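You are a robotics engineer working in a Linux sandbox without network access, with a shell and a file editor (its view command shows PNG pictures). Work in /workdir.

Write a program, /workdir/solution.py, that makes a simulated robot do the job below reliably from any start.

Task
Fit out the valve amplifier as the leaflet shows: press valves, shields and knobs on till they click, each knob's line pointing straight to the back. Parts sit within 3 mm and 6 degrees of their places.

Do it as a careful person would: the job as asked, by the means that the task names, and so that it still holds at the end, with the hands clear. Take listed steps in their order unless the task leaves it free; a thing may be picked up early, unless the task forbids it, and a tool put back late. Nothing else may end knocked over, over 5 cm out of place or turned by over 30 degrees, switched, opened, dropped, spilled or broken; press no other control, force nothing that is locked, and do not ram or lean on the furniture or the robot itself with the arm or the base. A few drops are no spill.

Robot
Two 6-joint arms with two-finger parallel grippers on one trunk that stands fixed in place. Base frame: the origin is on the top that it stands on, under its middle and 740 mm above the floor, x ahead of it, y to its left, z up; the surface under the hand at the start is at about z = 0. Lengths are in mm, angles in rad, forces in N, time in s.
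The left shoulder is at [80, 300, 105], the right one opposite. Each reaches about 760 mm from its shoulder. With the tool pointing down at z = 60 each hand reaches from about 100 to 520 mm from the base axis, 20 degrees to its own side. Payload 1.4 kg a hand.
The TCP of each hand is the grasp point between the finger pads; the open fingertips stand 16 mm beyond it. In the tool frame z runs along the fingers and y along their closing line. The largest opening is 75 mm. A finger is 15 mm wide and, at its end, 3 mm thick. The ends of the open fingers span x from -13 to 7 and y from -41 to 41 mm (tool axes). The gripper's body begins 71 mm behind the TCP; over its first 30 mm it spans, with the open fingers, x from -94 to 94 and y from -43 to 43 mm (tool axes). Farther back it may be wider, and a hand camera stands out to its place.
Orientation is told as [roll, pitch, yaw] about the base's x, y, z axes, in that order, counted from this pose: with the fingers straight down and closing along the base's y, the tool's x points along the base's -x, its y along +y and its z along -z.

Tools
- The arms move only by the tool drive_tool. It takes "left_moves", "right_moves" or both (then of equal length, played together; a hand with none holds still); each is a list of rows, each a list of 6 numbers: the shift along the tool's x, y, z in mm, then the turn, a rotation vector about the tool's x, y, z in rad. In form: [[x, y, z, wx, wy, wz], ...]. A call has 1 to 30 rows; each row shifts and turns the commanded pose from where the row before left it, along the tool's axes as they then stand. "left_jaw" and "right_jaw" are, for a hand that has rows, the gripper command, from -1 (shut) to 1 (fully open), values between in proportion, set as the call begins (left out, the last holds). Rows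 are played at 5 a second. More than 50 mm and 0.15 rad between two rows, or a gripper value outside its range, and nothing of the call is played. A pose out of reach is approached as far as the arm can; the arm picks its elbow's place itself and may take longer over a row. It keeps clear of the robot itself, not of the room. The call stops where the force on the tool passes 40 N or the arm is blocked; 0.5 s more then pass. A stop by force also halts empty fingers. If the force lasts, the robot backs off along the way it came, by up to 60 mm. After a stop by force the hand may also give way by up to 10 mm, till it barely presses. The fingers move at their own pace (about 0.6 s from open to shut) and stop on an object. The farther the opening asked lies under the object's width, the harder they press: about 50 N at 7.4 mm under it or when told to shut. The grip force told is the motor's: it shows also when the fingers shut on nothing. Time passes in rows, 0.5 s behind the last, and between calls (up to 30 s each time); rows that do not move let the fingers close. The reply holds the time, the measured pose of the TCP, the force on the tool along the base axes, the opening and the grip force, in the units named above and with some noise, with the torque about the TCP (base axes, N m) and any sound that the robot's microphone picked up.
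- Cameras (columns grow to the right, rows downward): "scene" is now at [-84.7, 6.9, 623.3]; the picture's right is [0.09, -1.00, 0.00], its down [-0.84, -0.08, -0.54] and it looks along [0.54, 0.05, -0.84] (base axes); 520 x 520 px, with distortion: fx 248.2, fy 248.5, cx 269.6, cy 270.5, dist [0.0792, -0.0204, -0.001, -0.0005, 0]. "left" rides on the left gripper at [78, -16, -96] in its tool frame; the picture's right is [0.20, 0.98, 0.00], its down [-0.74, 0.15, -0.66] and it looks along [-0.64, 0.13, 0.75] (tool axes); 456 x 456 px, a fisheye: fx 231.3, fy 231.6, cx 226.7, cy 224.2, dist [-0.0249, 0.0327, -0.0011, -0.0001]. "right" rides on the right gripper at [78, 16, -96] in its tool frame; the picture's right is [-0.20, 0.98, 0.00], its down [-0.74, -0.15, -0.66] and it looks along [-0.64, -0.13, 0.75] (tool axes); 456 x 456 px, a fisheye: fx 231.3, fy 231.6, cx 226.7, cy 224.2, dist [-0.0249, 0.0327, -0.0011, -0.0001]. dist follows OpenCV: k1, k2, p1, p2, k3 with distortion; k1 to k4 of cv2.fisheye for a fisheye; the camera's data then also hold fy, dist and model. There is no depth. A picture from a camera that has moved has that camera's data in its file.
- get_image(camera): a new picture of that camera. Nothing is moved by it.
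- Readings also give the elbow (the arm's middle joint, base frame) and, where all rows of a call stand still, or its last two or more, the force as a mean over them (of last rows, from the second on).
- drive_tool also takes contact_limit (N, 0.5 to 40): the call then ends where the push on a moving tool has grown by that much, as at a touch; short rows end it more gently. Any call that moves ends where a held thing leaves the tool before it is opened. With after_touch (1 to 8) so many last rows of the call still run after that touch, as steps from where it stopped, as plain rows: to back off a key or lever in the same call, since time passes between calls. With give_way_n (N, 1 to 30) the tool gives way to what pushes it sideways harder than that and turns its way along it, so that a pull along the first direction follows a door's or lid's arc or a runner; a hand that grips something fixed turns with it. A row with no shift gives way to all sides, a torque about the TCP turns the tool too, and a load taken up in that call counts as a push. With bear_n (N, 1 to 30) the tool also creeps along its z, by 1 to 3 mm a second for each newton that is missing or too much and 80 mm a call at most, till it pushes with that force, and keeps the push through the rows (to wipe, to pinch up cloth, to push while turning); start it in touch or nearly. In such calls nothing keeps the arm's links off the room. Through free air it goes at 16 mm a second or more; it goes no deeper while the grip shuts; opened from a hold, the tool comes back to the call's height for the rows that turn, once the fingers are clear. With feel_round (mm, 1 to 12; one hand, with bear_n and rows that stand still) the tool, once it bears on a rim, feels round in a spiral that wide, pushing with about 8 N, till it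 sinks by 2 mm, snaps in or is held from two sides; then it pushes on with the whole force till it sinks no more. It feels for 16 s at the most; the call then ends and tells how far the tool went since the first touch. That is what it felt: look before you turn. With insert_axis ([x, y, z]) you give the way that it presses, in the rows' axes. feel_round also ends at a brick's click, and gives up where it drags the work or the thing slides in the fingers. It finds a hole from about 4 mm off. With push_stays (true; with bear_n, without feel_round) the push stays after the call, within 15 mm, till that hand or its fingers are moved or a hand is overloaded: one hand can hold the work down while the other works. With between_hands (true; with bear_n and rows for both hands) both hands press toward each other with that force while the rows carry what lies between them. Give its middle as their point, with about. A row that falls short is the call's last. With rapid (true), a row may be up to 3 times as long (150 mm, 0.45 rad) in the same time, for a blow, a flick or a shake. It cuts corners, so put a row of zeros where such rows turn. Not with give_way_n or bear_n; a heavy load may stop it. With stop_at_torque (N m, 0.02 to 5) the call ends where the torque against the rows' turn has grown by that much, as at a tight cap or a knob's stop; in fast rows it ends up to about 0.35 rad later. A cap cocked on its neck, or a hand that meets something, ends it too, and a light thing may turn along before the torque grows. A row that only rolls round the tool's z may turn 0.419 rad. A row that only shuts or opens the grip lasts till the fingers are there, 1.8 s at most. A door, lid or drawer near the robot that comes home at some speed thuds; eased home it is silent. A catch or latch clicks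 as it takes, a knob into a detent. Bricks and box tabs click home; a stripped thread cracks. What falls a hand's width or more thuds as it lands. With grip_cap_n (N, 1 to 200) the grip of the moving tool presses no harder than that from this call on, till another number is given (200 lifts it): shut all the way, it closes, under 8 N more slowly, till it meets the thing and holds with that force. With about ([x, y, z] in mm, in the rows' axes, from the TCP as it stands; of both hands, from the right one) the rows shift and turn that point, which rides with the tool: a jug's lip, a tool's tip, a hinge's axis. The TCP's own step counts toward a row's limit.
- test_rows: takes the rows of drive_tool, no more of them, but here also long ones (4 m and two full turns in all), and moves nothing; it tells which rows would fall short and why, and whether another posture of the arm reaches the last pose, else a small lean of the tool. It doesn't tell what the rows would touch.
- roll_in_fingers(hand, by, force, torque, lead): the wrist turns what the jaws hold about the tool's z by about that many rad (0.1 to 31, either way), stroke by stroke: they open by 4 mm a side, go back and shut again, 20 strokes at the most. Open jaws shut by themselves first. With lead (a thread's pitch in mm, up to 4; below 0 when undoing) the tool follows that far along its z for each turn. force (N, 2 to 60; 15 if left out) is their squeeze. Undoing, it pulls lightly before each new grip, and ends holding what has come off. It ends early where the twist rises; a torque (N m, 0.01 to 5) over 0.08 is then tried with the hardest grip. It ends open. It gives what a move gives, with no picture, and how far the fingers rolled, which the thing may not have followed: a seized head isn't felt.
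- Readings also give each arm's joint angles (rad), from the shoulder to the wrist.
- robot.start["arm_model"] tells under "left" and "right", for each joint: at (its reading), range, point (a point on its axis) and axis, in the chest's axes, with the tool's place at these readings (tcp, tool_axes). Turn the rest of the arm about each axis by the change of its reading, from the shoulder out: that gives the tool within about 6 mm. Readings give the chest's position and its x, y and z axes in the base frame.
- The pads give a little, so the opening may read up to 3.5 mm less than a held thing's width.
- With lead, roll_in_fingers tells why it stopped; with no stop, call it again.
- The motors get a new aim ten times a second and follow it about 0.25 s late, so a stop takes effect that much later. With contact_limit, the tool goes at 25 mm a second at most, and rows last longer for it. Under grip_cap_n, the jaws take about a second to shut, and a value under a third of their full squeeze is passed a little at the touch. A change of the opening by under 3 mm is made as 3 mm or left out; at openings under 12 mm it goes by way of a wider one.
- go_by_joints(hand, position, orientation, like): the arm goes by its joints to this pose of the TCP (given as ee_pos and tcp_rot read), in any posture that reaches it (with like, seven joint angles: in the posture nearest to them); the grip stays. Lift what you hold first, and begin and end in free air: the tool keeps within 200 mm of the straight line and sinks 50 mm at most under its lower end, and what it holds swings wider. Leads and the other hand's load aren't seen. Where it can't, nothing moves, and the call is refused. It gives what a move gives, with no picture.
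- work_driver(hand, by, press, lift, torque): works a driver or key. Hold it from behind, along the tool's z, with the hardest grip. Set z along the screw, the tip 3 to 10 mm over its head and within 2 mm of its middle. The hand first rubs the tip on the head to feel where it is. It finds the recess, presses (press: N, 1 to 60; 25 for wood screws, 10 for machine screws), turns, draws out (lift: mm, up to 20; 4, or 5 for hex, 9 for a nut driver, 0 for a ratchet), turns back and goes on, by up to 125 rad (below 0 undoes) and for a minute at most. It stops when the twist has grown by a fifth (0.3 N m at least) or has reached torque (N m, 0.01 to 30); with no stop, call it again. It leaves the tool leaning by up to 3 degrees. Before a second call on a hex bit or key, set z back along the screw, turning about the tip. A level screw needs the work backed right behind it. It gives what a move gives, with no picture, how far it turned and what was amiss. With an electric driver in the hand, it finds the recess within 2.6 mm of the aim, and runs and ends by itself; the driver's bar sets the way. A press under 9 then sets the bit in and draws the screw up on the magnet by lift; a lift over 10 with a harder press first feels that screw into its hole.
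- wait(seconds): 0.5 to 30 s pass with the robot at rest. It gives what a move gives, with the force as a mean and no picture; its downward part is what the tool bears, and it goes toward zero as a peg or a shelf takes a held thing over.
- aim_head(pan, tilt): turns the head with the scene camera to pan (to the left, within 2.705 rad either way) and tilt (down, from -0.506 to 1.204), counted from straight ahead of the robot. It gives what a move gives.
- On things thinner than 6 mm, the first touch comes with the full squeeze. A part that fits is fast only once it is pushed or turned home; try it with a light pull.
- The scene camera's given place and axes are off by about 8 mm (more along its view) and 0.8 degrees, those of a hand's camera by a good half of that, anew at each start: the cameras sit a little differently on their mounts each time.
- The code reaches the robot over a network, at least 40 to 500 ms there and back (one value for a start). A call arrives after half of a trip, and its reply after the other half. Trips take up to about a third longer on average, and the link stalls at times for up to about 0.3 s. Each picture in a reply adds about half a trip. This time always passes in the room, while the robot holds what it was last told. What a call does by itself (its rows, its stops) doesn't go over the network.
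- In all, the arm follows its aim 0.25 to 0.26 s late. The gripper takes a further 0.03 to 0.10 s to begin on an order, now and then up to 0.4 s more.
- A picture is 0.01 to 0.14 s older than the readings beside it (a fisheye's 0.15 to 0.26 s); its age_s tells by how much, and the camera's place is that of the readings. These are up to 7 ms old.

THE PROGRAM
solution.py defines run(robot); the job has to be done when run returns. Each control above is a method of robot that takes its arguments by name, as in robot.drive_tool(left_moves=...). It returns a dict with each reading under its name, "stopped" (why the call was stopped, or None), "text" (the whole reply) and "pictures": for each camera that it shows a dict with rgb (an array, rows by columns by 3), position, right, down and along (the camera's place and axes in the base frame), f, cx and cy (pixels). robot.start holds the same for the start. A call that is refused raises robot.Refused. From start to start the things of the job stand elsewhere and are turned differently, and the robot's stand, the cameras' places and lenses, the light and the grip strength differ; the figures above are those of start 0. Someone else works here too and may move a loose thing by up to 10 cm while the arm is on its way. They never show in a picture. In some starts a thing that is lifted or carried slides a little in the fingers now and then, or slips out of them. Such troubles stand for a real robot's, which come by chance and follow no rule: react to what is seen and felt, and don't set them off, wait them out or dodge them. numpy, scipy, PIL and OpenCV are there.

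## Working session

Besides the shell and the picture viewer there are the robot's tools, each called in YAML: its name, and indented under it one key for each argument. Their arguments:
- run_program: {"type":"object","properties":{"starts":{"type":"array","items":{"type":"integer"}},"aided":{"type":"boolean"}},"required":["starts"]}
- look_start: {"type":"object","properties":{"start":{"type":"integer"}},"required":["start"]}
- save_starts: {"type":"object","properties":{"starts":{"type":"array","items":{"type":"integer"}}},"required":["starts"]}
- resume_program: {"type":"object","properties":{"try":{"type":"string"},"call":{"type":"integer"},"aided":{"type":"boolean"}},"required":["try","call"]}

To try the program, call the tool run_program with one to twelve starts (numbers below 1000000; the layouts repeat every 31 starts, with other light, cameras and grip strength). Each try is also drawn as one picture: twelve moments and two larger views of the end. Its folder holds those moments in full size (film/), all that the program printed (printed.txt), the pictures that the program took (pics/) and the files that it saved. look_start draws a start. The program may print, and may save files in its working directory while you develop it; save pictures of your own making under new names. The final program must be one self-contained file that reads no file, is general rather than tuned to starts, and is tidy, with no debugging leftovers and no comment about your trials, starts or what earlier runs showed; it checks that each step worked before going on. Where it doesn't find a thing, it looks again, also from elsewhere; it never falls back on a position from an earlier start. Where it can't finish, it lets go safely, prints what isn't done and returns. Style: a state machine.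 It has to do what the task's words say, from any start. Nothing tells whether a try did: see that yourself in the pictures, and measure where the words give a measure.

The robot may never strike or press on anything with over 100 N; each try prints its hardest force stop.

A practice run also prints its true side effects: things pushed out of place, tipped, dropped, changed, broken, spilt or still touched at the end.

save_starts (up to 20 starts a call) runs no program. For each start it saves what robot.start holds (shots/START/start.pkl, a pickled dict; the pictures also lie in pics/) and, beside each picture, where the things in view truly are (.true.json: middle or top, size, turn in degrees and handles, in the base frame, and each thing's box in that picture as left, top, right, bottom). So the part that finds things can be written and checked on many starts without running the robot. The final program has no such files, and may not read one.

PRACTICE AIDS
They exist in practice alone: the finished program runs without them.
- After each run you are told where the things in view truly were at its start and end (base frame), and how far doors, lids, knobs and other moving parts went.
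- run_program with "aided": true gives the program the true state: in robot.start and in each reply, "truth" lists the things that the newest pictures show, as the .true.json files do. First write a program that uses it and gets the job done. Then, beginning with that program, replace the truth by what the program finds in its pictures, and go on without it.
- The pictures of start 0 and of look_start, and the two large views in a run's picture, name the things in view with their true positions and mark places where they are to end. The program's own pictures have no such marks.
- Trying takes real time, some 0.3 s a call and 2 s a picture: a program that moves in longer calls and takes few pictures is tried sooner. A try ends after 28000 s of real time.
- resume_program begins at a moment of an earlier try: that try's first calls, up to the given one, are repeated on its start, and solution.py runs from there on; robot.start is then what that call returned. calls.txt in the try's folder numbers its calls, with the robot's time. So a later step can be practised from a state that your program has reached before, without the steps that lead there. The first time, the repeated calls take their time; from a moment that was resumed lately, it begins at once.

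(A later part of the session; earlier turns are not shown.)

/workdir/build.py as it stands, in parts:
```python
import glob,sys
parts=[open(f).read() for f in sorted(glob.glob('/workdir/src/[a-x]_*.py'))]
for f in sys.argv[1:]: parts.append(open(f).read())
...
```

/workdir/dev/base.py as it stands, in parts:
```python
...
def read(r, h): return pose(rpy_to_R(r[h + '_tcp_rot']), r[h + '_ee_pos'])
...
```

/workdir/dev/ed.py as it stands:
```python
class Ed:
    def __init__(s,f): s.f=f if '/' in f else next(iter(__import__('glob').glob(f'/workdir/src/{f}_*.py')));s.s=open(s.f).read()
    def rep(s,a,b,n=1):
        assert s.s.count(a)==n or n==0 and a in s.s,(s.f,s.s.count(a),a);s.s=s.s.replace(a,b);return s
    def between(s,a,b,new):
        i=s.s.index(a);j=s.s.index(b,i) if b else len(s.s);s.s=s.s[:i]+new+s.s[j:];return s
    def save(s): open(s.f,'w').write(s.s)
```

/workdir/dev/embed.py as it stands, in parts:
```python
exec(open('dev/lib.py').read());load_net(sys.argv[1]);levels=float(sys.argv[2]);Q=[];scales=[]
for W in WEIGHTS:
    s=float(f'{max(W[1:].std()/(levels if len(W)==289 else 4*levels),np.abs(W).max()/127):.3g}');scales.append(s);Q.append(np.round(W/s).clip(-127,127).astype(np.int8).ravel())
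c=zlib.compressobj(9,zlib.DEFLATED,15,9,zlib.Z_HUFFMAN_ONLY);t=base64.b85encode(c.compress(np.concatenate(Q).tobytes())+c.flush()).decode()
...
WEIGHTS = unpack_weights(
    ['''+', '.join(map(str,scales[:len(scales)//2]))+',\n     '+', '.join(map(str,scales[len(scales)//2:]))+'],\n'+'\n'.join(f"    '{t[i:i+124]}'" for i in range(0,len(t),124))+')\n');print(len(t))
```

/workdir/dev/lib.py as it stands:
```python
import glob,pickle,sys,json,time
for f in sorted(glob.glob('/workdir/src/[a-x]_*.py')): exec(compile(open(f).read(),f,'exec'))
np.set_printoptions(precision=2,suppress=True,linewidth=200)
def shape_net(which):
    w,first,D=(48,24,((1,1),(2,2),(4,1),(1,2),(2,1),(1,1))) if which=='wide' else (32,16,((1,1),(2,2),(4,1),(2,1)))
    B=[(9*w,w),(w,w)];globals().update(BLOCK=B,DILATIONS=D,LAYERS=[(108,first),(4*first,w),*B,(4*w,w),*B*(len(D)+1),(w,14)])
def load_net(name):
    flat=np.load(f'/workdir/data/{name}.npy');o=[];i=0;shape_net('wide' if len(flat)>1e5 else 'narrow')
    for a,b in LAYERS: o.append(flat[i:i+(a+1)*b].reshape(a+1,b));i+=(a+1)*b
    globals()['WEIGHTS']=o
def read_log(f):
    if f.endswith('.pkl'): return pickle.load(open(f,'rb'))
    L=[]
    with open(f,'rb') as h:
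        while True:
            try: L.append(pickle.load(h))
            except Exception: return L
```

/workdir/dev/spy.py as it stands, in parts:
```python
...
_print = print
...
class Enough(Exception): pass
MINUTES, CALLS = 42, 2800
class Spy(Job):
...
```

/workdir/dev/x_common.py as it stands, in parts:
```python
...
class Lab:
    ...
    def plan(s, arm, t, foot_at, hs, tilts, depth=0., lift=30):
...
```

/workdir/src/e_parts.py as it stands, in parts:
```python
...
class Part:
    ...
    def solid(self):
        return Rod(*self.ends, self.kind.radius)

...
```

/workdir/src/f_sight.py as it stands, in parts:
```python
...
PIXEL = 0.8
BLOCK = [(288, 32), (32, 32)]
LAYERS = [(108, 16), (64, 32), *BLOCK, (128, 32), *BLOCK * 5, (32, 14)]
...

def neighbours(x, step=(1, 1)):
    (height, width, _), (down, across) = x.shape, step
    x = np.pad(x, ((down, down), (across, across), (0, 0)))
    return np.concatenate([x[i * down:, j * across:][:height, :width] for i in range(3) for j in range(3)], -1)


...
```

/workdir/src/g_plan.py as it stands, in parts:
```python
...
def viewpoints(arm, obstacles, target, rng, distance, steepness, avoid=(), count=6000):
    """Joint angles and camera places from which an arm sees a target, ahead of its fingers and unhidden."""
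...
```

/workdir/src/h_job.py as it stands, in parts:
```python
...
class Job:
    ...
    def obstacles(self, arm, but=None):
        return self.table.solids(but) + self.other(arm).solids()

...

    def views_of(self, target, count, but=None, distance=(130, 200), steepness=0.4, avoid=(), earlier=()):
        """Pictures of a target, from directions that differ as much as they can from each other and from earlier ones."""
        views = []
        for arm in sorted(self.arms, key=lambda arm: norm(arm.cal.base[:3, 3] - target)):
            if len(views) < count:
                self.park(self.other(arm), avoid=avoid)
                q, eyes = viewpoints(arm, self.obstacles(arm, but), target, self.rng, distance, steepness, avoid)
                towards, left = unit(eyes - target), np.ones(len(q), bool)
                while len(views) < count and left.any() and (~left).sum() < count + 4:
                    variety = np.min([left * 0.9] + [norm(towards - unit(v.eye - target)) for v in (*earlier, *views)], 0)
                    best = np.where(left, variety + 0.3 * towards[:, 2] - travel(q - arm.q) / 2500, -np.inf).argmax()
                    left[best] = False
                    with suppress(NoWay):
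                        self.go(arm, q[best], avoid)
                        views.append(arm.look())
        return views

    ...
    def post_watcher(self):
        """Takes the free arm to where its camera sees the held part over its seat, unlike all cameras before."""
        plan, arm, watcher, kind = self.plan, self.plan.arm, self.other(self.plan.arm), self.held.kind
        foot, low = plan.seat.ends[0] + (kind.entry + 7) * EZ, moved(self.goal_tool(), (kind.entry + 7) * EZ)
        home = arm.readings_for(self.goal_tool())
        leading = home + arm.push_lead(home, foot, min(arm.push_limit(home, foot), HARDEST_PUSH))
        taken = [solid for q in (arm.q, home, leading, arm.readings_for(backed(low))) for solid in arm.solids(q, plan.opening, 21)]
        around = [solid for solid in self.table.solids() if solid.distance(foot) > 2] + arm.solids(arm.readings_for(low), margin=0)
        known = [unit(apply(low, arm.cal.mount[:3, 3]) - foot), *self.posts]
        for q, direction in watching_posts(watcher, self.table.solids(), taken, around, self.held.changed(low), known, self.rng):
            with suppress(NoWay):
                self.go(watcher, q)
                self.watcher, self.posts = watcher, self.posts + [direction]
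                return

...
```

```bash
cd /workdir && python3 - <<'E'
exec(open('dev/ed.py').read())
e=Ed('h')
e.rep("""                q, eyes = viewpoints(arm, self.obstacles(arm, but), target, self.rng, distance, steepness, avoid)
""","""                shunned = [*avoid, part.solid()] if part else avoid
                q, eyes = viewpoints(arm, self.obstacles(arm, part), target, self.rng, distance, steepness, shunned)
""")
e.rep("def views_of(self, target, count, but=None,","def views_of(self, target, count, part=None,")
e.rep("Pictures of a target, from directions that differ as much as they can from each other and from earlier ones.","Pictures of a target, or the part there, from directions that differ from each other and from earlier ones.")
e.rep("""        foot, low = plan.seat""","""        foot, low = plan.seat""")
e.save()
E
sleep 570; tail -2 data/net1.log
```

```text
66000 6416s ce 0.288 err 1.47 pooled [1.09 1.65 1.23 1.71]
68000 6600s ce 0.277 err 1.46 pooled [1.08 1.61 1.22 1.71]
```

```bash
cd /workdir && python3 - <<'E'
exec(open('dev/ed.py').read())
e=Ed('src/f_sight.py')
e.between("BLOCK = [","\n\n\ndef neighbours","""DILATIONS = ((1, 1), (2, 2), (4, 1), (1, 2), (2, 1), (1, 1))
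BLOCK = [(432, 48), (48, 48)]
LAYERS = [(108, 24), (96, 48), *BLOCK, (192, 48), *BLOCK * 7, (48, 14)]""")
e.save()
e=Ed('dev/embed.py');e.rep("exec(open('dev/lib.py').read());","import glob,sys\nexec(open('dev/lib.py').read().replace('[a-x]_*','[a-v]_*'));");e.rep("len(W)==289","len(W)==433");e.save()
E
cp data/net1.npy data/net1a.npy; python3 dev/embed.py net1a 6; python3 build.py dev/names.py dev/spy.py; sed -i 's/MINUTES, CALLS = 42, 2800/MINUTES, CALLS = 40, 2800/' dev/spy.py;  python3 build.py dev/names.py dev/spy.py; python3 -c "
import time;t=time.time();exec(open('solution.py').read());_print(len(WEIGHTS),time.time()-t)"
```

```text
164052
20 0.9829728603363037
```

run_program:
  starts: [32,34,35,36,38,39,42,45,46,47,48,53]
  aided: true

```text
start 32: the program ran to its end; ended at 2928 s after 1811 calls; force stops 0; side effects: none; picture: runs/024_start32/film.png
truly, at the start (base frame, mm): small preamp valve middle [176.0, 492.0, 10.0], turned -69.0 degrees; small preamp valve middle [194.0, 372.0, 16.0], turned 179.0 degrees; small preamp valve middle [257.0, 283.0, 39.0], turned -90.0 degrees; valve shield middle [308.0, -168.0, 23.0], turned 128.0 degrees; valve shield middle [327.0, -245.0, 40.0], turned -90.0 degrees; valve shield middle [424.0, -330.0, 14.0], turned 140.0 degrees; power valve middle [327.0, 345.0, 53.0], turned -90.0 degrees; power valve middle [327.0, 283.0, 53.0], turned -90.0 degrees; rectifier valve middle [327.0, 407.0, 55.0], turned -90.0 degrees; control knob middle [249.0, -208.0, 18.0], turned 77.0 degrees; control knob middle [168.0, -281.0, 9.0], turned 158.0 degrees; control knob middle [244.0, -272.0, 18.0], turned -94.0 degrees; control knob middle [255.0, -314.0, 18.0], turned -90.0 degrees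; red patch plug middle [444.0, -365.0, 7.0], turned -90.0 degrees; valve board middle [285.0, 345.0, 11.0], turned -90.0 degrees; red patch plug middle [444.0, -405.0, 7.0], turned -90.0 degrees
truly, at the end (base frame, mm): small preamp valve middle [286.0, 51.0, 85.0], turned -118.0 degrees; small preamp valve middle [285.0, 105.0, 84.0], turned 160.0 degrees; valve shield middle [285.0, 50.0, 87.0], turned 175.0 degrees; valve shield middle [285.0, 105.0, 87.0], turned -70.0 degrees; valve shield middle [285.0, -5.0, 87.0], turned -155.0 degrees; power valve middle [341.0, 50.0, 98.0], turned 170.0 degrees; power valve middle [341.0, -5.0, 98.0], turned 110.0 degrees; rectifier valve middle [341.0, 105.0, 100.0], turned 131.0 degrees; control knob middle [225.0, 85.0, 66.0], turned -90.0 degrees; control knob middle [225.0, -55.0, 66.0], turned -91.0 degrees; control knob middle [225.0, 155.0, 66.0], turned -90.0 degrees; control knob middle [225.0, 15.0, 66.0], turned -91.0 degrees; blue patch lead middle [329.0, -455.0, 3.0]; red patch lead middle [329.0, -385.0, 3.0]; valve board middle [285.0, 345.0, 11.0], turned -90.0 degrees; blue patch plug middle [444.0, -475.0, 7.0], turned -90.0 degrees

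start 34: the program ran to its end; ended at 2718 s after 1763 calls; force stops 1, the hardest at 40 N; side effects: va shield is still touched; picture: runs/024_start34/film.png
truly, at the start (base frame, mm): small preamp valve middle [142.0, 427.0, 10.0], turned 1.0 degrees; small preamp valve middle [257.0, 345.0, 39.0], turned -90.0 degrees; small preamp valve middle [257.0, 283.0, 39.0], turned -90.0 degrees; valve shield middle [354.0, -155.0, 23.0], turned -126.0 degrees; valve shield middle [358.0, -239.0, 23.0], turned 111.0 degrees; valve shield middle [369.0, -328.0, 22.0], turned -50.0 degrees; power valve middle [327.0, 345.0, 53.0], turned -90.0 degrees; power valve middle [327.0, 283.0, 53.0], turned -90.0 degrees; rectifier valve middle [327.0, 407.0, 55.0], turned -90.0 degrees; control knob middle [240.0, -218.0, 18.0], turned 153.0 degrees; control knob middle [308.0, -253.0, 18.0], turned 154.0 degrees; control knob middle [255.0, -268.0, 18.0], turned -90.0 degrees; control knob middle [255.0, -314.0, 18.0], turned -90.0 degrees; red patch plug middle [444.0, -365.0, 7.0], turned -90.0 degrees; valve board middle [285.0, 345.0, 11.0], turned -90.0 degrees; red patch plug middle [444.0, -405.0, 7.0], turned -90.0 degrees
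truly, at the end (base frame, mm): small preamp valve middle [287.0, 51.0, 84.0], turned -110.0 degrees; small preamp valve middle [285.0, -5.0, 84.0], turned -90.0 degrees; valve shield middle [286.0, 51.0, 102.0], turned 149.0 degrees; valve shield middle [285.0, 105.0, 87.0], turned -147.0 degrees; valve shield middle [430.0, -267.0, 14.0], turned -17.0 degrees; power valve middle [341.0, 50.0, 98.0], turned 170.0 degrees; power valve middle [341.0, -5.0, 98.0], turned 109.0 degrees; rectifier valve middle [341.0, 105.0, 100.0], turned 121.0 degrees; control knob middle [240.0, -217.0, 18.0], turned 153.0 degrees; control knob middle [308.0, -251.0, 18.0], turned 155.0 degrees; control knob middle [255.0, -267.0, 18.0], turned -89.0 degrees; control knob middle [256.0, -313.0, 18.0], turned -89.0 degrees; valve amplifier chassis middle [285.0, 50.0, 56.0], turned -90.0 degrees; knob board middle [284.0, -243.0, 5.0], turned -89.0 degrees; amplifier leaflet middle [595.0, 50.0, 133.0], turned -90.0 degrees; valve board middle [285.0, 345.0, 11.0], turned -90.0 degrees

start 35: the program ran to its end; ended at 2852 s after 1746 calls; force stops 0; side effects: va shield is still touched; picture: runs/024_start35/film.png
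truly, at the start (base frame, mm): small preamp valve middle [250.0, 304.0, 39.0], turned -91.0 degrees; small preamp valve middle [248.0, 242.0, 39.0], turned -91.0 degrees; small preamp valve middle [210.0, 329.0, 19.0], turned 40.0 degrees; valve shield middle [312.0, -273.0, 23.0], turned -171.0 degrees; valve shield middle [440.0, -351.0, 14.0], turned -170.0 degrees; valve shield middle [327.0, -407.0, 40.0], turned -90.0 degrees; power valve middle [318.0, 241.0, 53.0], turned -91.0 degrees; power valve middle [316.0, 179.0, 53.0], turned -91.0 degrees; rectifier valve middle [319.0, 303.0, 55.0], turned -91.0 degrees; control knob middle [255.0, -276.0, 18.0], turned -90.0 degrees; control knob middle [255.0, -322.0, 18.0], turned -90.0 degrees; control knob middle [309.0, -321.0, 18.0], turned -101.0 degrees; control knob middle [197.0, -399.0, 15.0], turned 61.0 degrees; knob board middle [285.0, -345.0, 5.0], turned -90.0 degrees; valve board middle [276.0, 242.0, 11.0], turned -91.0 degrees; red patch plug middle [444.0, -465.0, 7.0], turned -90.0 degrees
truly, at the end (base frame, mm): small preamp valve middle [288.0, -50.0, 85.0], turned -111.0 degrees; small preamp valve middle [286.0, -105.0, 84.0], turned -131.0 degrees; small preamp valve middle [286.0, 5.0, 84.0], turned 85.0 degrees; valve shield middle [311.0, -266.0, 23.0], turned 97.0 degrees; valve shield middle [440.0, -351.0, 14.0], turned -170.0 degrees; valve shield middle [287.0, -50.0, 93.0], turned -74.0 degrees; power valve middle [341.0, -50.0, 98.0], turned -162.0 degrees; power valve middle [341.0, -105.0, 98.0], turned 139.0 degrees; rectifier valve middle [341.0, 5.0, 100.0], turned 139.0 degrees; control knob middle [255.0, -276.0, 18.0], turned -90.0 degrees; control knob middle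 [255.0, -322.0, 18.0], turned -90.0 degrees; control knob middle [309.0, -321.0, 18.0], turned -102.0 degrees; control knob middle [197.0, -399.0, 15.0], turned 61.0 degrees; valve amplifier chassis middle [285.0, -50.0, 56.0], turned -90.0 degrees; valve board middle [276.0, 242.0, 11.0], turned -91.0 degrees; amplifier leaflet middle [595.0, -50.0, 133.0], turned -90.0 degrees

start 36: the program ran to its end; ended at 2956 s after 1775 calls; force stops 0; side effects: va shield is still touched; picture: runs/024_start36/film.png
truly, at the start (base frame, mm): small preamp valve middle [257.0, 307.0, 39.0], turned -90.0 degrees; small preamp valve middle [257.0, 245.0, 39.0], turned -90.0 degrees; small preamp valve middle [147.0, 256.0, 10.0], turned 0.0 degrees; valve shield middle [373.0, -300.0, 22.0], turned -3.0 degrees; valve shield middle [320.0, -329.0, 23.0], turned -40.0 degrees; valve shield middle [359.0, -407.0, 23.0], turned -37.0 degrees; power valve middle [327.0, 245.0, 53.0], turned -90.0 degrees; power valve middle [327.0, 183.0, 53.0], turned -90.0 degrees; rectifier valve middle [327.0, 307.0, 55.0], turned -90.0 degrees; control knob middle [278.0, -278.0, 18.0], turned -77.0 degrees; control knob middle [255.0, -368.0, 18.0], turned -90.0 degrees; control knob middle [255.0, -414.0, 18.0], turned -90.0 degrees; valve board middle [285.0, 245.0, 11.0], turned -90.0 degrees; knob board middle [285.0, -345.0, 5.0], turned -90.0 degrees; red patch plug middle [444.0, -465.0, 7.0], turned -90.0 degrees; red patch lead middle [329.0, -485.0, 3.0]
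truly, at the end (base frame, mm): small preamp valve middle [285.0, -50.0, 84.0], turned -109.0 degrees; valve shield middle [285.0, 5.0, 87.0], turned -150.0 degrees; valve shield middle [285.0, -105.0, 87.0], turned 174.0 degrees; valve shield middle [286.0, -50.0, 100.0], turned 151.0 degrees; power valve middle [341.0, -50.0, 98.0], turned -170.0 degrees; power valve middle [341.0, -105.0, 98.0], turned -170.0 degrees; rectifier valve middle [341.0, 5.0, 100.0], turned 121.0 degrees; control knob middle [278.0, -278.0, 18.0], turned -77.0 degrees; control knob middle [171.0, -377.0, 9.0], turned -80.0 degrees; control knob middle [255.0, -368.0, 18.0], turned -90.0 degrees; control knob middle [255.0, -414.0, 18.0], turned -90.0 degrees; valve amplifier chassis middle [285.0, -50.0, 56.0], turned -90.0 degrees; valve board middle [285.0, 245.0, 11.0], turned -90.0 degrees; amplifier leaflet middle [595.0, -50.0, 133.0], turned -90.0 degrees; knob board middle [285.0, -345.0, 5.0], turned -90.0 degrees

start 38: the program ran to its end; ended at 2531 s after 1688 calls; force stops 1, the hardest at 40 N; side effects: va shield is still touched; picture: runs/024_start38/film.png
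truly, at the start (base frame, mm): small preamp valve middle [151.0, 333.0, 10.0], turned -4.0 degrees; small preamp valve middle [257.0, 245.0, 39.0], turned -90.0 degrees; small preamp valve middle [257.0, 183.0, 39.0], turned -90.0 degrees; valve shield middle [331.0, -314.0, 23.0], turned 40.0 degrees; valve shield middle [398.0, -257.0, 14.0], turned -6.0 degrees; valve shield middle [301.0, -426.0, 23.0], turned 20.0 degrees; power valve middle [327.0, 245.0, 53.0], turned -90.0 degrees; power valve middle [327.0, 183.0, 53.0], turned -90.0 degrees; rectifier valve middle [327.0, 307.0, 55.0], turned -90.0 degrees; control knob middle [255.0, -276.0, 18.0], turned -90.0 degrees; control knob middle [241.0, -412.0, 18.0], turned -13.0 degrees; control knob middle [305.0, -379.0, 18.0], turned -80.0 degrees; valve board middle [285.0, 245.0, 11.0], turned -90.0 degrees; knob board middle [285.0, -345.0, 5.0], turned -90.0 degrees; red patch plug middle [444.0, -465.0, 7.0], turned -90.0 degrees; red patch lead middle [329.0, -485.0, 3.0]
truly, at the end (base frame, mm): small preamp valve middle [286.0, 4.0, 86.0], turned -81.0 degrees; small preamp valve middle [285.0, -105.0, 84.0], turned -130.0 degrees; valve shield middle [285.0, 5.0, 87.0], turned -174.0 degrees; valve shield middle [398.0, -257.0, 14.0], turned -6.0 degrees; valve shield middle [284.0, -50.0, 100.0], turned 174.0 degrees; power valve middle [341.0, -50.0, 98.0], turned 170.0 degrees; power valve middle [341.0, -105.0, 98.0], turned 150.0 degrees; rectifier valve middle [341.0, 5.0, 100.0], turned 151.0 degrees; control knob middle [255.0, -276.0, 18.0], turned -90.0 degrees; control knob middle [241.0, -412.0, 18.0], turned -13.0 degrees; control knob middle [305.0, -379.0, 18.0], turned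 -80.0 degrees; valve amplifier chassis middle [285.0, -50.0, 56.0], turned -90.0 degrees; valve board middle [285.0, 245.0, 11.0], turned -90.0 degrees; amplifier leaflet middle [595.0, -50.0, 133.0], turned -90.0 degrees; knob board middle [285.0, -345.0, 5.0], turned -90.0 degrees

start 39: the program ran to its end; ended at 3136 s after 1576 calls; force stops 0; side effects: va shield is still touched; picture: runs/024_start39/film.png
truly, at the start (base frame, mm): small preamp valve middle [157.0, 316.0, 10.0], turned 32.0 degrees; small preamp valve middle [257.0, 245.0, 39.0], turned -90.0 degrees; small preamp valve middle [190.0, 292.0, 15.0], turned 131.0 degrees; valve shield middle [317.0, -262.0, 23.0], turned 158.0 degrees; valve shield middle [277.0, -432.0, 23.0], turned 50.0 degrees; valve shield middle [377.0, -318.0, 21.0], turned -2.0 degrees; power valve middle [327.0, 245.0, 53.0], turned -90.0 degrees; power valve middle [327.0, 183.0, 53.0], turned -90.0 degrees; rectifier valve middle [327.0, 307.0, 55.0], turned -90.0 degrees; control knob middle [255.0, -276.0, 18.0], turned -90.0 degrees; control knob middle [308.0, -334.0, 18.0], turned 117.0 degrees; control knob middle [212.0, -382.0, 18.0], turned -109.0 degrees; valve board middle [285.0, 245.0, 11.0], turned -90.0 degrees; knob board middle [285.0, -345.0, 5.0], turned -90.0 degrees; red patch plug middle [444.0, -465.0, 7.0], turned -90.0 degrees; red patch lead middle [329.0, -485.0, 3.0]
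truly, at the end (base frame, mm): small preamp valve middle [288.0, -105.0, 86.0], turned -121.0 degrees; valve shield middle [285.0, 5.0, 87.0], turned -172.0 degrees; valve shield middle [285.0, -50.0, 87.0], turned 146.0 degrees; valve shield middle [288.0, -107.0, 99.0], turned -164.0 degrees; power valve middle [341.0, -49.0, 98.0], turned 180.0 degrees; power valve middle [341.0, -105.0, 98.0], turned 150.0 degrees; rectifier valve middle [341.0, 5.0, 100.0], turned 152.0 degrees; control knob middle [255.0, -276.0, 18.0], turned -90.0 degrees; control knob middle [308.0, -334.0, 18.0], turned 117.0 degrees; control knob middle [212.0, -382.0, 18.0], turned -109.0 degrees; valve amplifier chassis middle [285.0, -50.0, 56.0], turned -90.0 degrees; knob board middle [285.0, -345.0, 5.0], turned -90.0 degrees; valve board middle [285.0, 245.0, 11.0], turned -90.0 degrees; amplifier leaflet middle [595.0, -50.0, 133.0], turned -90.0 degrees; red patch lead middle [329.0, -485.0, 3.0]; red patch plug middle [444.0, -465.0, 7.0], turned -90.0 degrees

start 42: the program ran to its end; ended at 2976 s after 1766 calls; force stops 0; side effects: va shield is still touched; picture: runs/024_start42/film.png
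truly, at the start (base frame, mm): small preamp valve middle [176.0, 425.0, 10.0], turned -173.0 degrees; small preamp valve middle [260.0, 338.0, 39.0], turned -91.0 degrees; small preamp valve middle [259.0, 276.0, 39.0], turned -91.0 degrees; valve shield middle [326.0, -156.0, 23.0], turned 128.0 degrees; valve shield middle [349.0, -254.0, 23.0], turned -116.0 degrees; valve shield middle [373.0, -310.0, 21.0], turned -57.0 degrees; power valve middle [330.0, 337.0, 53.0], turned -91.0 degrees; power valve middle [329.0, 275.0, 53.0], turned -91.0 degrees; rectifier valve middle [332.0, 399.0, 55.0], turned -91.0 degrees; control knob middle [255.0, -176.0, 18.0], turned -90.0 degrees; control knob middle [274.0, -238.0, 18.0], turned 85.0 degrees; control knob middle [179.0, -311.0, 9.0], turned 123.0 degrees; control knob middle [255.0, -314.0, 18.0], turned -90.0 degrees; red patch plug middle [444.0, -365.0, 7.0], turned -90.0 degrees; valve board middle [288.0, 338.0, 11.0], turned -91.0 degrees; red patch plug middle [444.0, -405.0, 7.0], turned -90.0 degrees
truly, at the end (base frame, mm): small preamp valve middle [285.0, 105.0, 84.0], turned -24.0 degrees; small preamp valve middle [285.0, 50.0, 84.0], turned 100.0 degrees; small preamp valve middle [286.0, -5.0, 84.0], turned -91.0 degrees; valve shield middle [285.0, 50.0, 87.0], turned -149.0 degrees; valve shield middle [286.0, -4.0, 103.0], turned 26.0 degrees; valve shield middle [285.0, 105.0, 87.0], turned -141.0 degrees; power valve middle [341.0, 51.0, 98.0], turned 170.0 degrees; power valve middle [341.0, -5.0, 98.0], turned 110.0 degrees; rectifier valve middle [341.0, 105.0, 100.0], turned 110.0 degrees; control knob middle [253.0, -177.0, 18.0], turned -89.0 degrees; control knob middle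 [273.0, -239.0, 18.0], turned 86.0 degrees; control knob middle [179.0, -311.0, 9.0], turned 123.0 degrees; control knob middle [254.0, -315.0, 18.0], turned -89.0 degrees; valve amplifier chassis middle [285.0, 50.0, 56.0], turned -90.0 degrees; knob board middle [284.0, -246.0, 5.0], turned -89.0 degrees; valve board middle [289.0, 338.0, 11.0], turned -91.0 degrees

start 45: the program ran to its end; ended at 2773 s after 1833 calls; force stops 0; side effects: va shield is still touched; picture: runs/024_start45/film.png
truly, at the start (base frame, mm): small preamp valve middle [257.0, 307.0, 39.0], turned -90.0 degrees; small preamp valve middle [257.0, 245.0, 39.0], turned -90.0 degrees; small preamp valve middle [257.0, 183.0, 39.0], turned -90.0 degrees; valve shield middle [327.0, -283.0, 40.0], turned -90.0 degrees; valve shield middle [321.0, -334.0, 23.0], turned 47.0 degrees; valve shield middle [350.0, -390.0, 23.0], turned -75.0 degrees; power valve middle [327.0, 245.0, 53.0], turned -90.0 degrees; power valve middle [327.0, 183.0, 53.0], turned -90.0 degrees; rectifier valve middle [327.0, 307.0, 55.0], turned -90.0 degrees; control knob middle [255.0, -276.0, 18.0], turned -90.0 degrees; control knob middle [255.0, -322.0, 18.0], turned -90.0 degrees; control knob middle [254.0, -393.0, 18.0], turned -19.0 degrees; control knob middle [172.0, -380.0, 9.0], turned 166.0 degrees; valve board middle [285.0, 245.0, 11.0], turned -90.0 degrees; knob board middle [285.0, -345.0, 5.0], turned -90.0 degrees; red patch plug middle [444.0, -465.0, 7.0], turned -90.0 degrees
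truly, at the end (base frame, mm): valve shield middle [285.0, 5.0, 87.0], turned -135.0 degrees; valve shield middle [285.0, -50.0, 87.0], turned 177.0 degrees; valve shield middle [287.0, -106.0, 93.0], turned 177.0 degrees; power valve middle [341.0, -50.0, 98.0], turned 170.0 degrees; power valve middle [341.0, -105.0, 98.0], turned 150.0 degrees; rectifier valve middle [341.0, 5.0, 100.0], turned 131.0 degrees; control knob middle [255.0, -276.0, 18.0], turned -90.0 degrees; control knob middle [255.0, -322.0, 18.0], turned -90.0 degrees; control knob middle [254.0, -393.0, 18.0], turned -19.0 degrees; valve amplifier chassis middle [285.0, -50.0, 56.0], turned -90.0 degrees; knob board middle [285.0, -345.0, 5.0], turned -90.0 degrees; valve board middle [285.0, 245.0, 11.0], turned -90.0 degrees; amplifier leaflet middle [595.0, -50.0, 133.0], turned -90.0 degrees; red patch lead middle [329.0, -485.0, 3.0]; red patch plug middle [444.0, -465.0, 7.0], turned -90.0 degrees; red patch plug middle [444.0, -505.0, 7.0], turned -90.0 degrees

start 46: the program ran to its end; ended at 2592 s after 1804 calls; force stops 1, the hardest at 40 N; side effects: none; picture: runs/024_start46/film.png
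truly, at the start (base frame, mm): small preamp valve middle [257.0, 357.0, 39.0], turned -90.0 degrees; small preamp valve middle [257.0, 295.0, 39.0], turned -90.0 degrees; valve shield middle [412.0, -364.0, 14.0], turned -2.0 degrees; valve shield middle [354.0, -292.0, 23.0], turned -44.0 degrees; valve shield middle [327.0, -357.0, 40.0], turned -90.0 degrees; power valve middle [327.0, 295.0, 53.0], turned -90.0 degrees; power valve middle [327.0, 233.0, 53.0], turned -90.0 degrees; rectifier valve middle [327.0, 357.0, 55.0], turned -90.0 degrees; control knob middle [255.0, -226.0, 18.0], turned -90.0 degrees; control knob middle [255.0, -272.0, 18.0], turned -90.0 degrees; control knob middle [197.0, -365.0, 15.0], turned -146.0 degrees; control knob middle [303.0, -289.0, 18.0], turned 118.0 degrees; valve board middle [285.0, 295.0, 11.0], turned -90.0 degrees; knob board middle [285.0, -295.0, 5.0], turned -90.0 degrees; red patch plug middle [444.0, -415.0, 7.0], turned -90.0 degrees; red patch lead middle [329.0, -435.0, 3.0]
truly, at the end (base frame, mm): small preamp valve middle [290.0, -54.0, 86.0], turned -88.0 degrees; small preamp valve middle [285.0, 0.0, 84.0], turned -100.0 degrees; valve shield middle [289.0, -54.0, 90.0], turned -29.0 degrees; valve shield middle [287.0, -341.0, 40.0], turned -118.0 degrees; valve shield middle [285.0, 55.0, 87.0], turned -70.0 degrees; power valve middle [341.0, -55.0, 98.0], turned 170.0 degrees; power valve middle [341.0, 0.0, 98.0], turned 23.0 degrees; rectifier valve middle [341.0, 55.0, 100.0], turned 120.0 degrees; control knob middle [256.0, -225.0, 18.0], turned -90.0 degrees; control knob middle [256.0, -271.0, 18.0], turned -90.0 degrees; control knob middle [198.0, -365.0, 14.0], turned -147.0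 degrees; control knob middle [303.0, -289.0, 18.0], turned 118.0 degrees; valve amplifier chassis middle [285.0, 0.0, 56.0], turned -90.0 degrees; valve board middle [285.0, 295.0, 11.0], turned -90.0 degrees; knob board middle [286.0, -294.0, 5.0], turned -90.0 degrees; amplifier leaflet middle [595.0, 0.0, 133.0], turned -90.0 degrees

start 47: the program ran to its end; ended at 2864 s after 1830 calls; force stops 1, the hardest at 40 N; side effects: va shield is still touched; picture: runs/024_start47/film.png
truly, at the start (base frame, mm): small preamp valve middle [259.0, 350.0, 39.0], turned -91.0 degrees; small preamp valve middle [258.0, 288.0, 39.0], turned -91.0 degrees; small preamp valve middle [257.0, 226.0, 39.0], turned -91.0 degrees; valve shield middle [375.0, -194.0, 18.0], turned 63.0 degrees; valve shield middle [355.0, -334.0, 23.0], turned 68.0 degrees; valve shield middle [329.0, -385.0, 23.0], turned 177.0 degrees; power valve middle [328.0, 287.0, 53.0], turned -91.0 degrees; power valve middle [327.0, 225.0, 53.0], turned -91.0 degrees; rectifier valve middle [329.0, 349.0, 55.0], turned -91.0 degrees; control knob middle [255.0, -226.0, 18.0], turned -90.0 degrees; control knob middle [312.0, -236.0, 18.0], turned 60.0 degrees; control knob middle [217.0, -346.0, 18.0], turned -128.0 degrees; control knob middle [278.0, -362.0, 18.0], turned 90.0 degrees; valve board middle [286.0, 288.0, 11.0], turned -91.0 degrees; knob board middle [285.0, -295.0, 5.0], turned -90.0 degrees; red patch plug middle [444.0, -415.0, 7.0], turned -90.0 degrees
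truly, at the end (base frame, mm): valve shield middle [288.0, -55.0, 97.0], turned 116.0 degrees; valve shield middle [285.0, 0.0, 87.0], turned 145.0 degrees; valve shield middle [285.0, 55.0, 87.0], turned 177.0 degrees; power valve middle [341.0, 0.0, 98.0], turned 179.0 degrees; power valve middle [341.0, -55.0, 98.0], turned 129.0 degrees; rectifier valve middle [341.0, 55.0, 100.0], turned 178.0 degrees; control knob middle [255.0, -226.0, 18.0], turned -90.0 degrees; control knob middle [312.0, -236.0, 18.0], turned 60.0 degrees; control knob middle [217.0, -346.0, 18.0], turned -128.0 degrees; control knob middle [278.0, -362.0, 18.0], turned 90.0 degrees; valve amplifier chassis middle [285.0, 0.0, 56.0], turned -90.0 degrees; valve board middle [286.0, 288.0, 11.0], turned -91.0 degrees; knob board middle [285.0, -295.0, 5.0], turned -90.0 degrees; amplifier leaflet middle [595.0, 0.0, 133.0], turned -90.0 degrees; red patch lead middle [329.0, -435.0, 3.0]; red patch plug middle [444.0, -415.0, 7.0], turned -90.0 degrees

start 48: the program ran to its end; ended at 2424 s after 1323 calls; force stops 0; side effects: none; picture: runs/024_start48/film.png
truly, at the start (base frame, mm): small preamp valve middle [163.0, 331.0, 10.0], turned 14.0 degrees; small preamp valve middle [156.0, 221.0, 10.0], turned 48.0 degrees; small preamp valve middle [251.0, 186.0, 39.0], turned -92.0 degrees; valve shield middle [312.0, -263.0, 23.0], turned 13.0 degrees; valve shield middle [327.0, -345.0, 40.0], turned -90.0 degrees; valve shield middle [246.0, -268.0, 23.0], turned -44.0 degrees; power valve middle [323.0, 245.0, 53.0], turned -92.0 degrees; power valve middle [321.0, 183.0, 53.0], turned -92.0 degrees; rectifier valve middle [325.0, 307.0, 55.0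], turned -92.0 degrees; control knob middle [262.0, -322.0, 18.0], turned 166.0 degrees; control knob middle [255.0, -368.0, 18.0], turned -90.0 degrees; control knob middle [255.0, -414.0, 18.0], turned -90.0 degrees; valve board middle [281.0, 247.0, 11.0], turned -92.0 degrees; knob board middle [285.0, -345.0, 5.0], turned -90.0 degrees; red patch plug middle [444.0, -465.0, 7.0], turned -90.0 degrees; red patch lead middle [329.0, -485.0, 3.0]
truly, at the end (base frame, mm): small preamp valve middle [285.0, -50.0, 84.0], turned -42.0 degrees; small preamp valve middle [156.0, 221.0, 10.0], turned 48.0 degrees; small preamp valve middle [285.0, -105.0, 84.0], turned -92.0 degrees; valve shield middle [312.0, -263.0, 23.0], turned 13.0 degrees; valve shield middle [327.0, -345.0, 40.0], turned -90.0 degrees; valve shield middle [246.0, -268.0, 23.0], turned -44.0 degrees; power valve middle [341.0, -50.0, 98.0], turned 178.0 degrees; power valve middle [341.0, -105.0, 98.0], turned 138.0 degrees; rectifier valve middle [341.0, 5.0, 100.0], turned 169.0 degrees; control knob middle [262.0, -322.0, 18.0], turned 166.0 degrees; control knob middle [255.0, -368.0, 18.0], turned -90.0 degrees; control knob middle [255.0, -414.0, 18.0], turned -90.0 degrees; red patch lead middle [329.0, -485.0, 3.0]; blue patch lead middle [329.0, -555.0, 3.0]; knob board middle [285.0, -345.0, 5.0], turned -90.0 degrees; red patch plug middle [444.0, -505.0, 7.0], turned -90.0 degrees

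start 53: the program ran to its end; ended at 3048 s after 1602 calls; force stops 1, the hardest at 40 N; side effects: none; picture: runs/024_start53/film.png
truly, at the start (base frame, mm): small preamp valve middle [261.0, 403.0, 39.0], turned -93.0 degrees; small preamp valve middle [258.0, 341.0, 39.0], turned -93.0 degrees; small preamp valve middle [255.0, 279.0, 39.0], turned -93.0 degrees; valve shield middle [327.0, -183.0, 40.0], turned -90.0 degrees; valve shield middle [327.0, -245.0, 40.0], turned -90.0 degrees; valve shield middle [327.0, -307.0, 40.0], turned -90.0 degrees; power valve middle [328.0, 338.0, 53.0], turned -93.0 degrees; power valve middle [325.0, 276.0, 53.0], turned -93.0 degrees; rectifier valve middle [331.0, 400.0, 55.0], turned -93.0 degrees; control knob middle [255.0, -176.0, 18.0], turned -90.0 degrees; control knob middle [255.0, -222.0, 18.0], turned -90.0 degrees; control knob middle [195.0, -273.0, 14.0], turned -31.0 degrees; control knob middle [255.0, -314.0, 18.0], turned -90.0 degrees; red patch plug middle [444.0, -365.0, 7.0], turned -90.0 degrees; valve board middle [286.0, 340.0, 11.0], turned -93.0 degrees; red patch plug middle [444.0, -405.0, 7.0], turned -90.0 degrees
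truly, at the end (base frame, mm): valve shield middle [285.0, -5.0, 87.0], turned -76.0 degrees; valve shield middle [285.0, 50.0, 87.0], turned -80.0 degrees; valve shield middle [285.0, 105.0, 87.0], turned -70.0 degrees; power valve middle [341.0, -5.0, 98.0], turned 137.0 degrees; power valve middle [341.0, 50.0, 98.0], turned 167.0 degrees; rectifier valve middle [341.0, 106.0, 100.0], turned 98.0 degrees; control knob middle [225.0, 85.0, 66.0], turned -90.0 degrees; control knob middle [225.0, 15.0, 66.0], turned -90.0 degrees; control knob middle [225.0, -55.0, 66.0], turned -90.0 degrees; control knob middle [225.0, 155.0, 66.0], turned -91.0 degrees; blue patch lead middle [329.0, -455.0, 3.0]; valve board middle [286.0, 340.0, 11.0], turned -93.0 degrees; red patch lead middle [329.0, -385.0, 3.0]; blue patch plug middle [444.0, -475.0, 7.0], turned -90.0 degrees; blue patch plug middle [444.0, -435.0, 7.0], turned -90.0 degrees; red patch plug middle [444.0, -405.0, 7.0], turned -90.0 degrees
```

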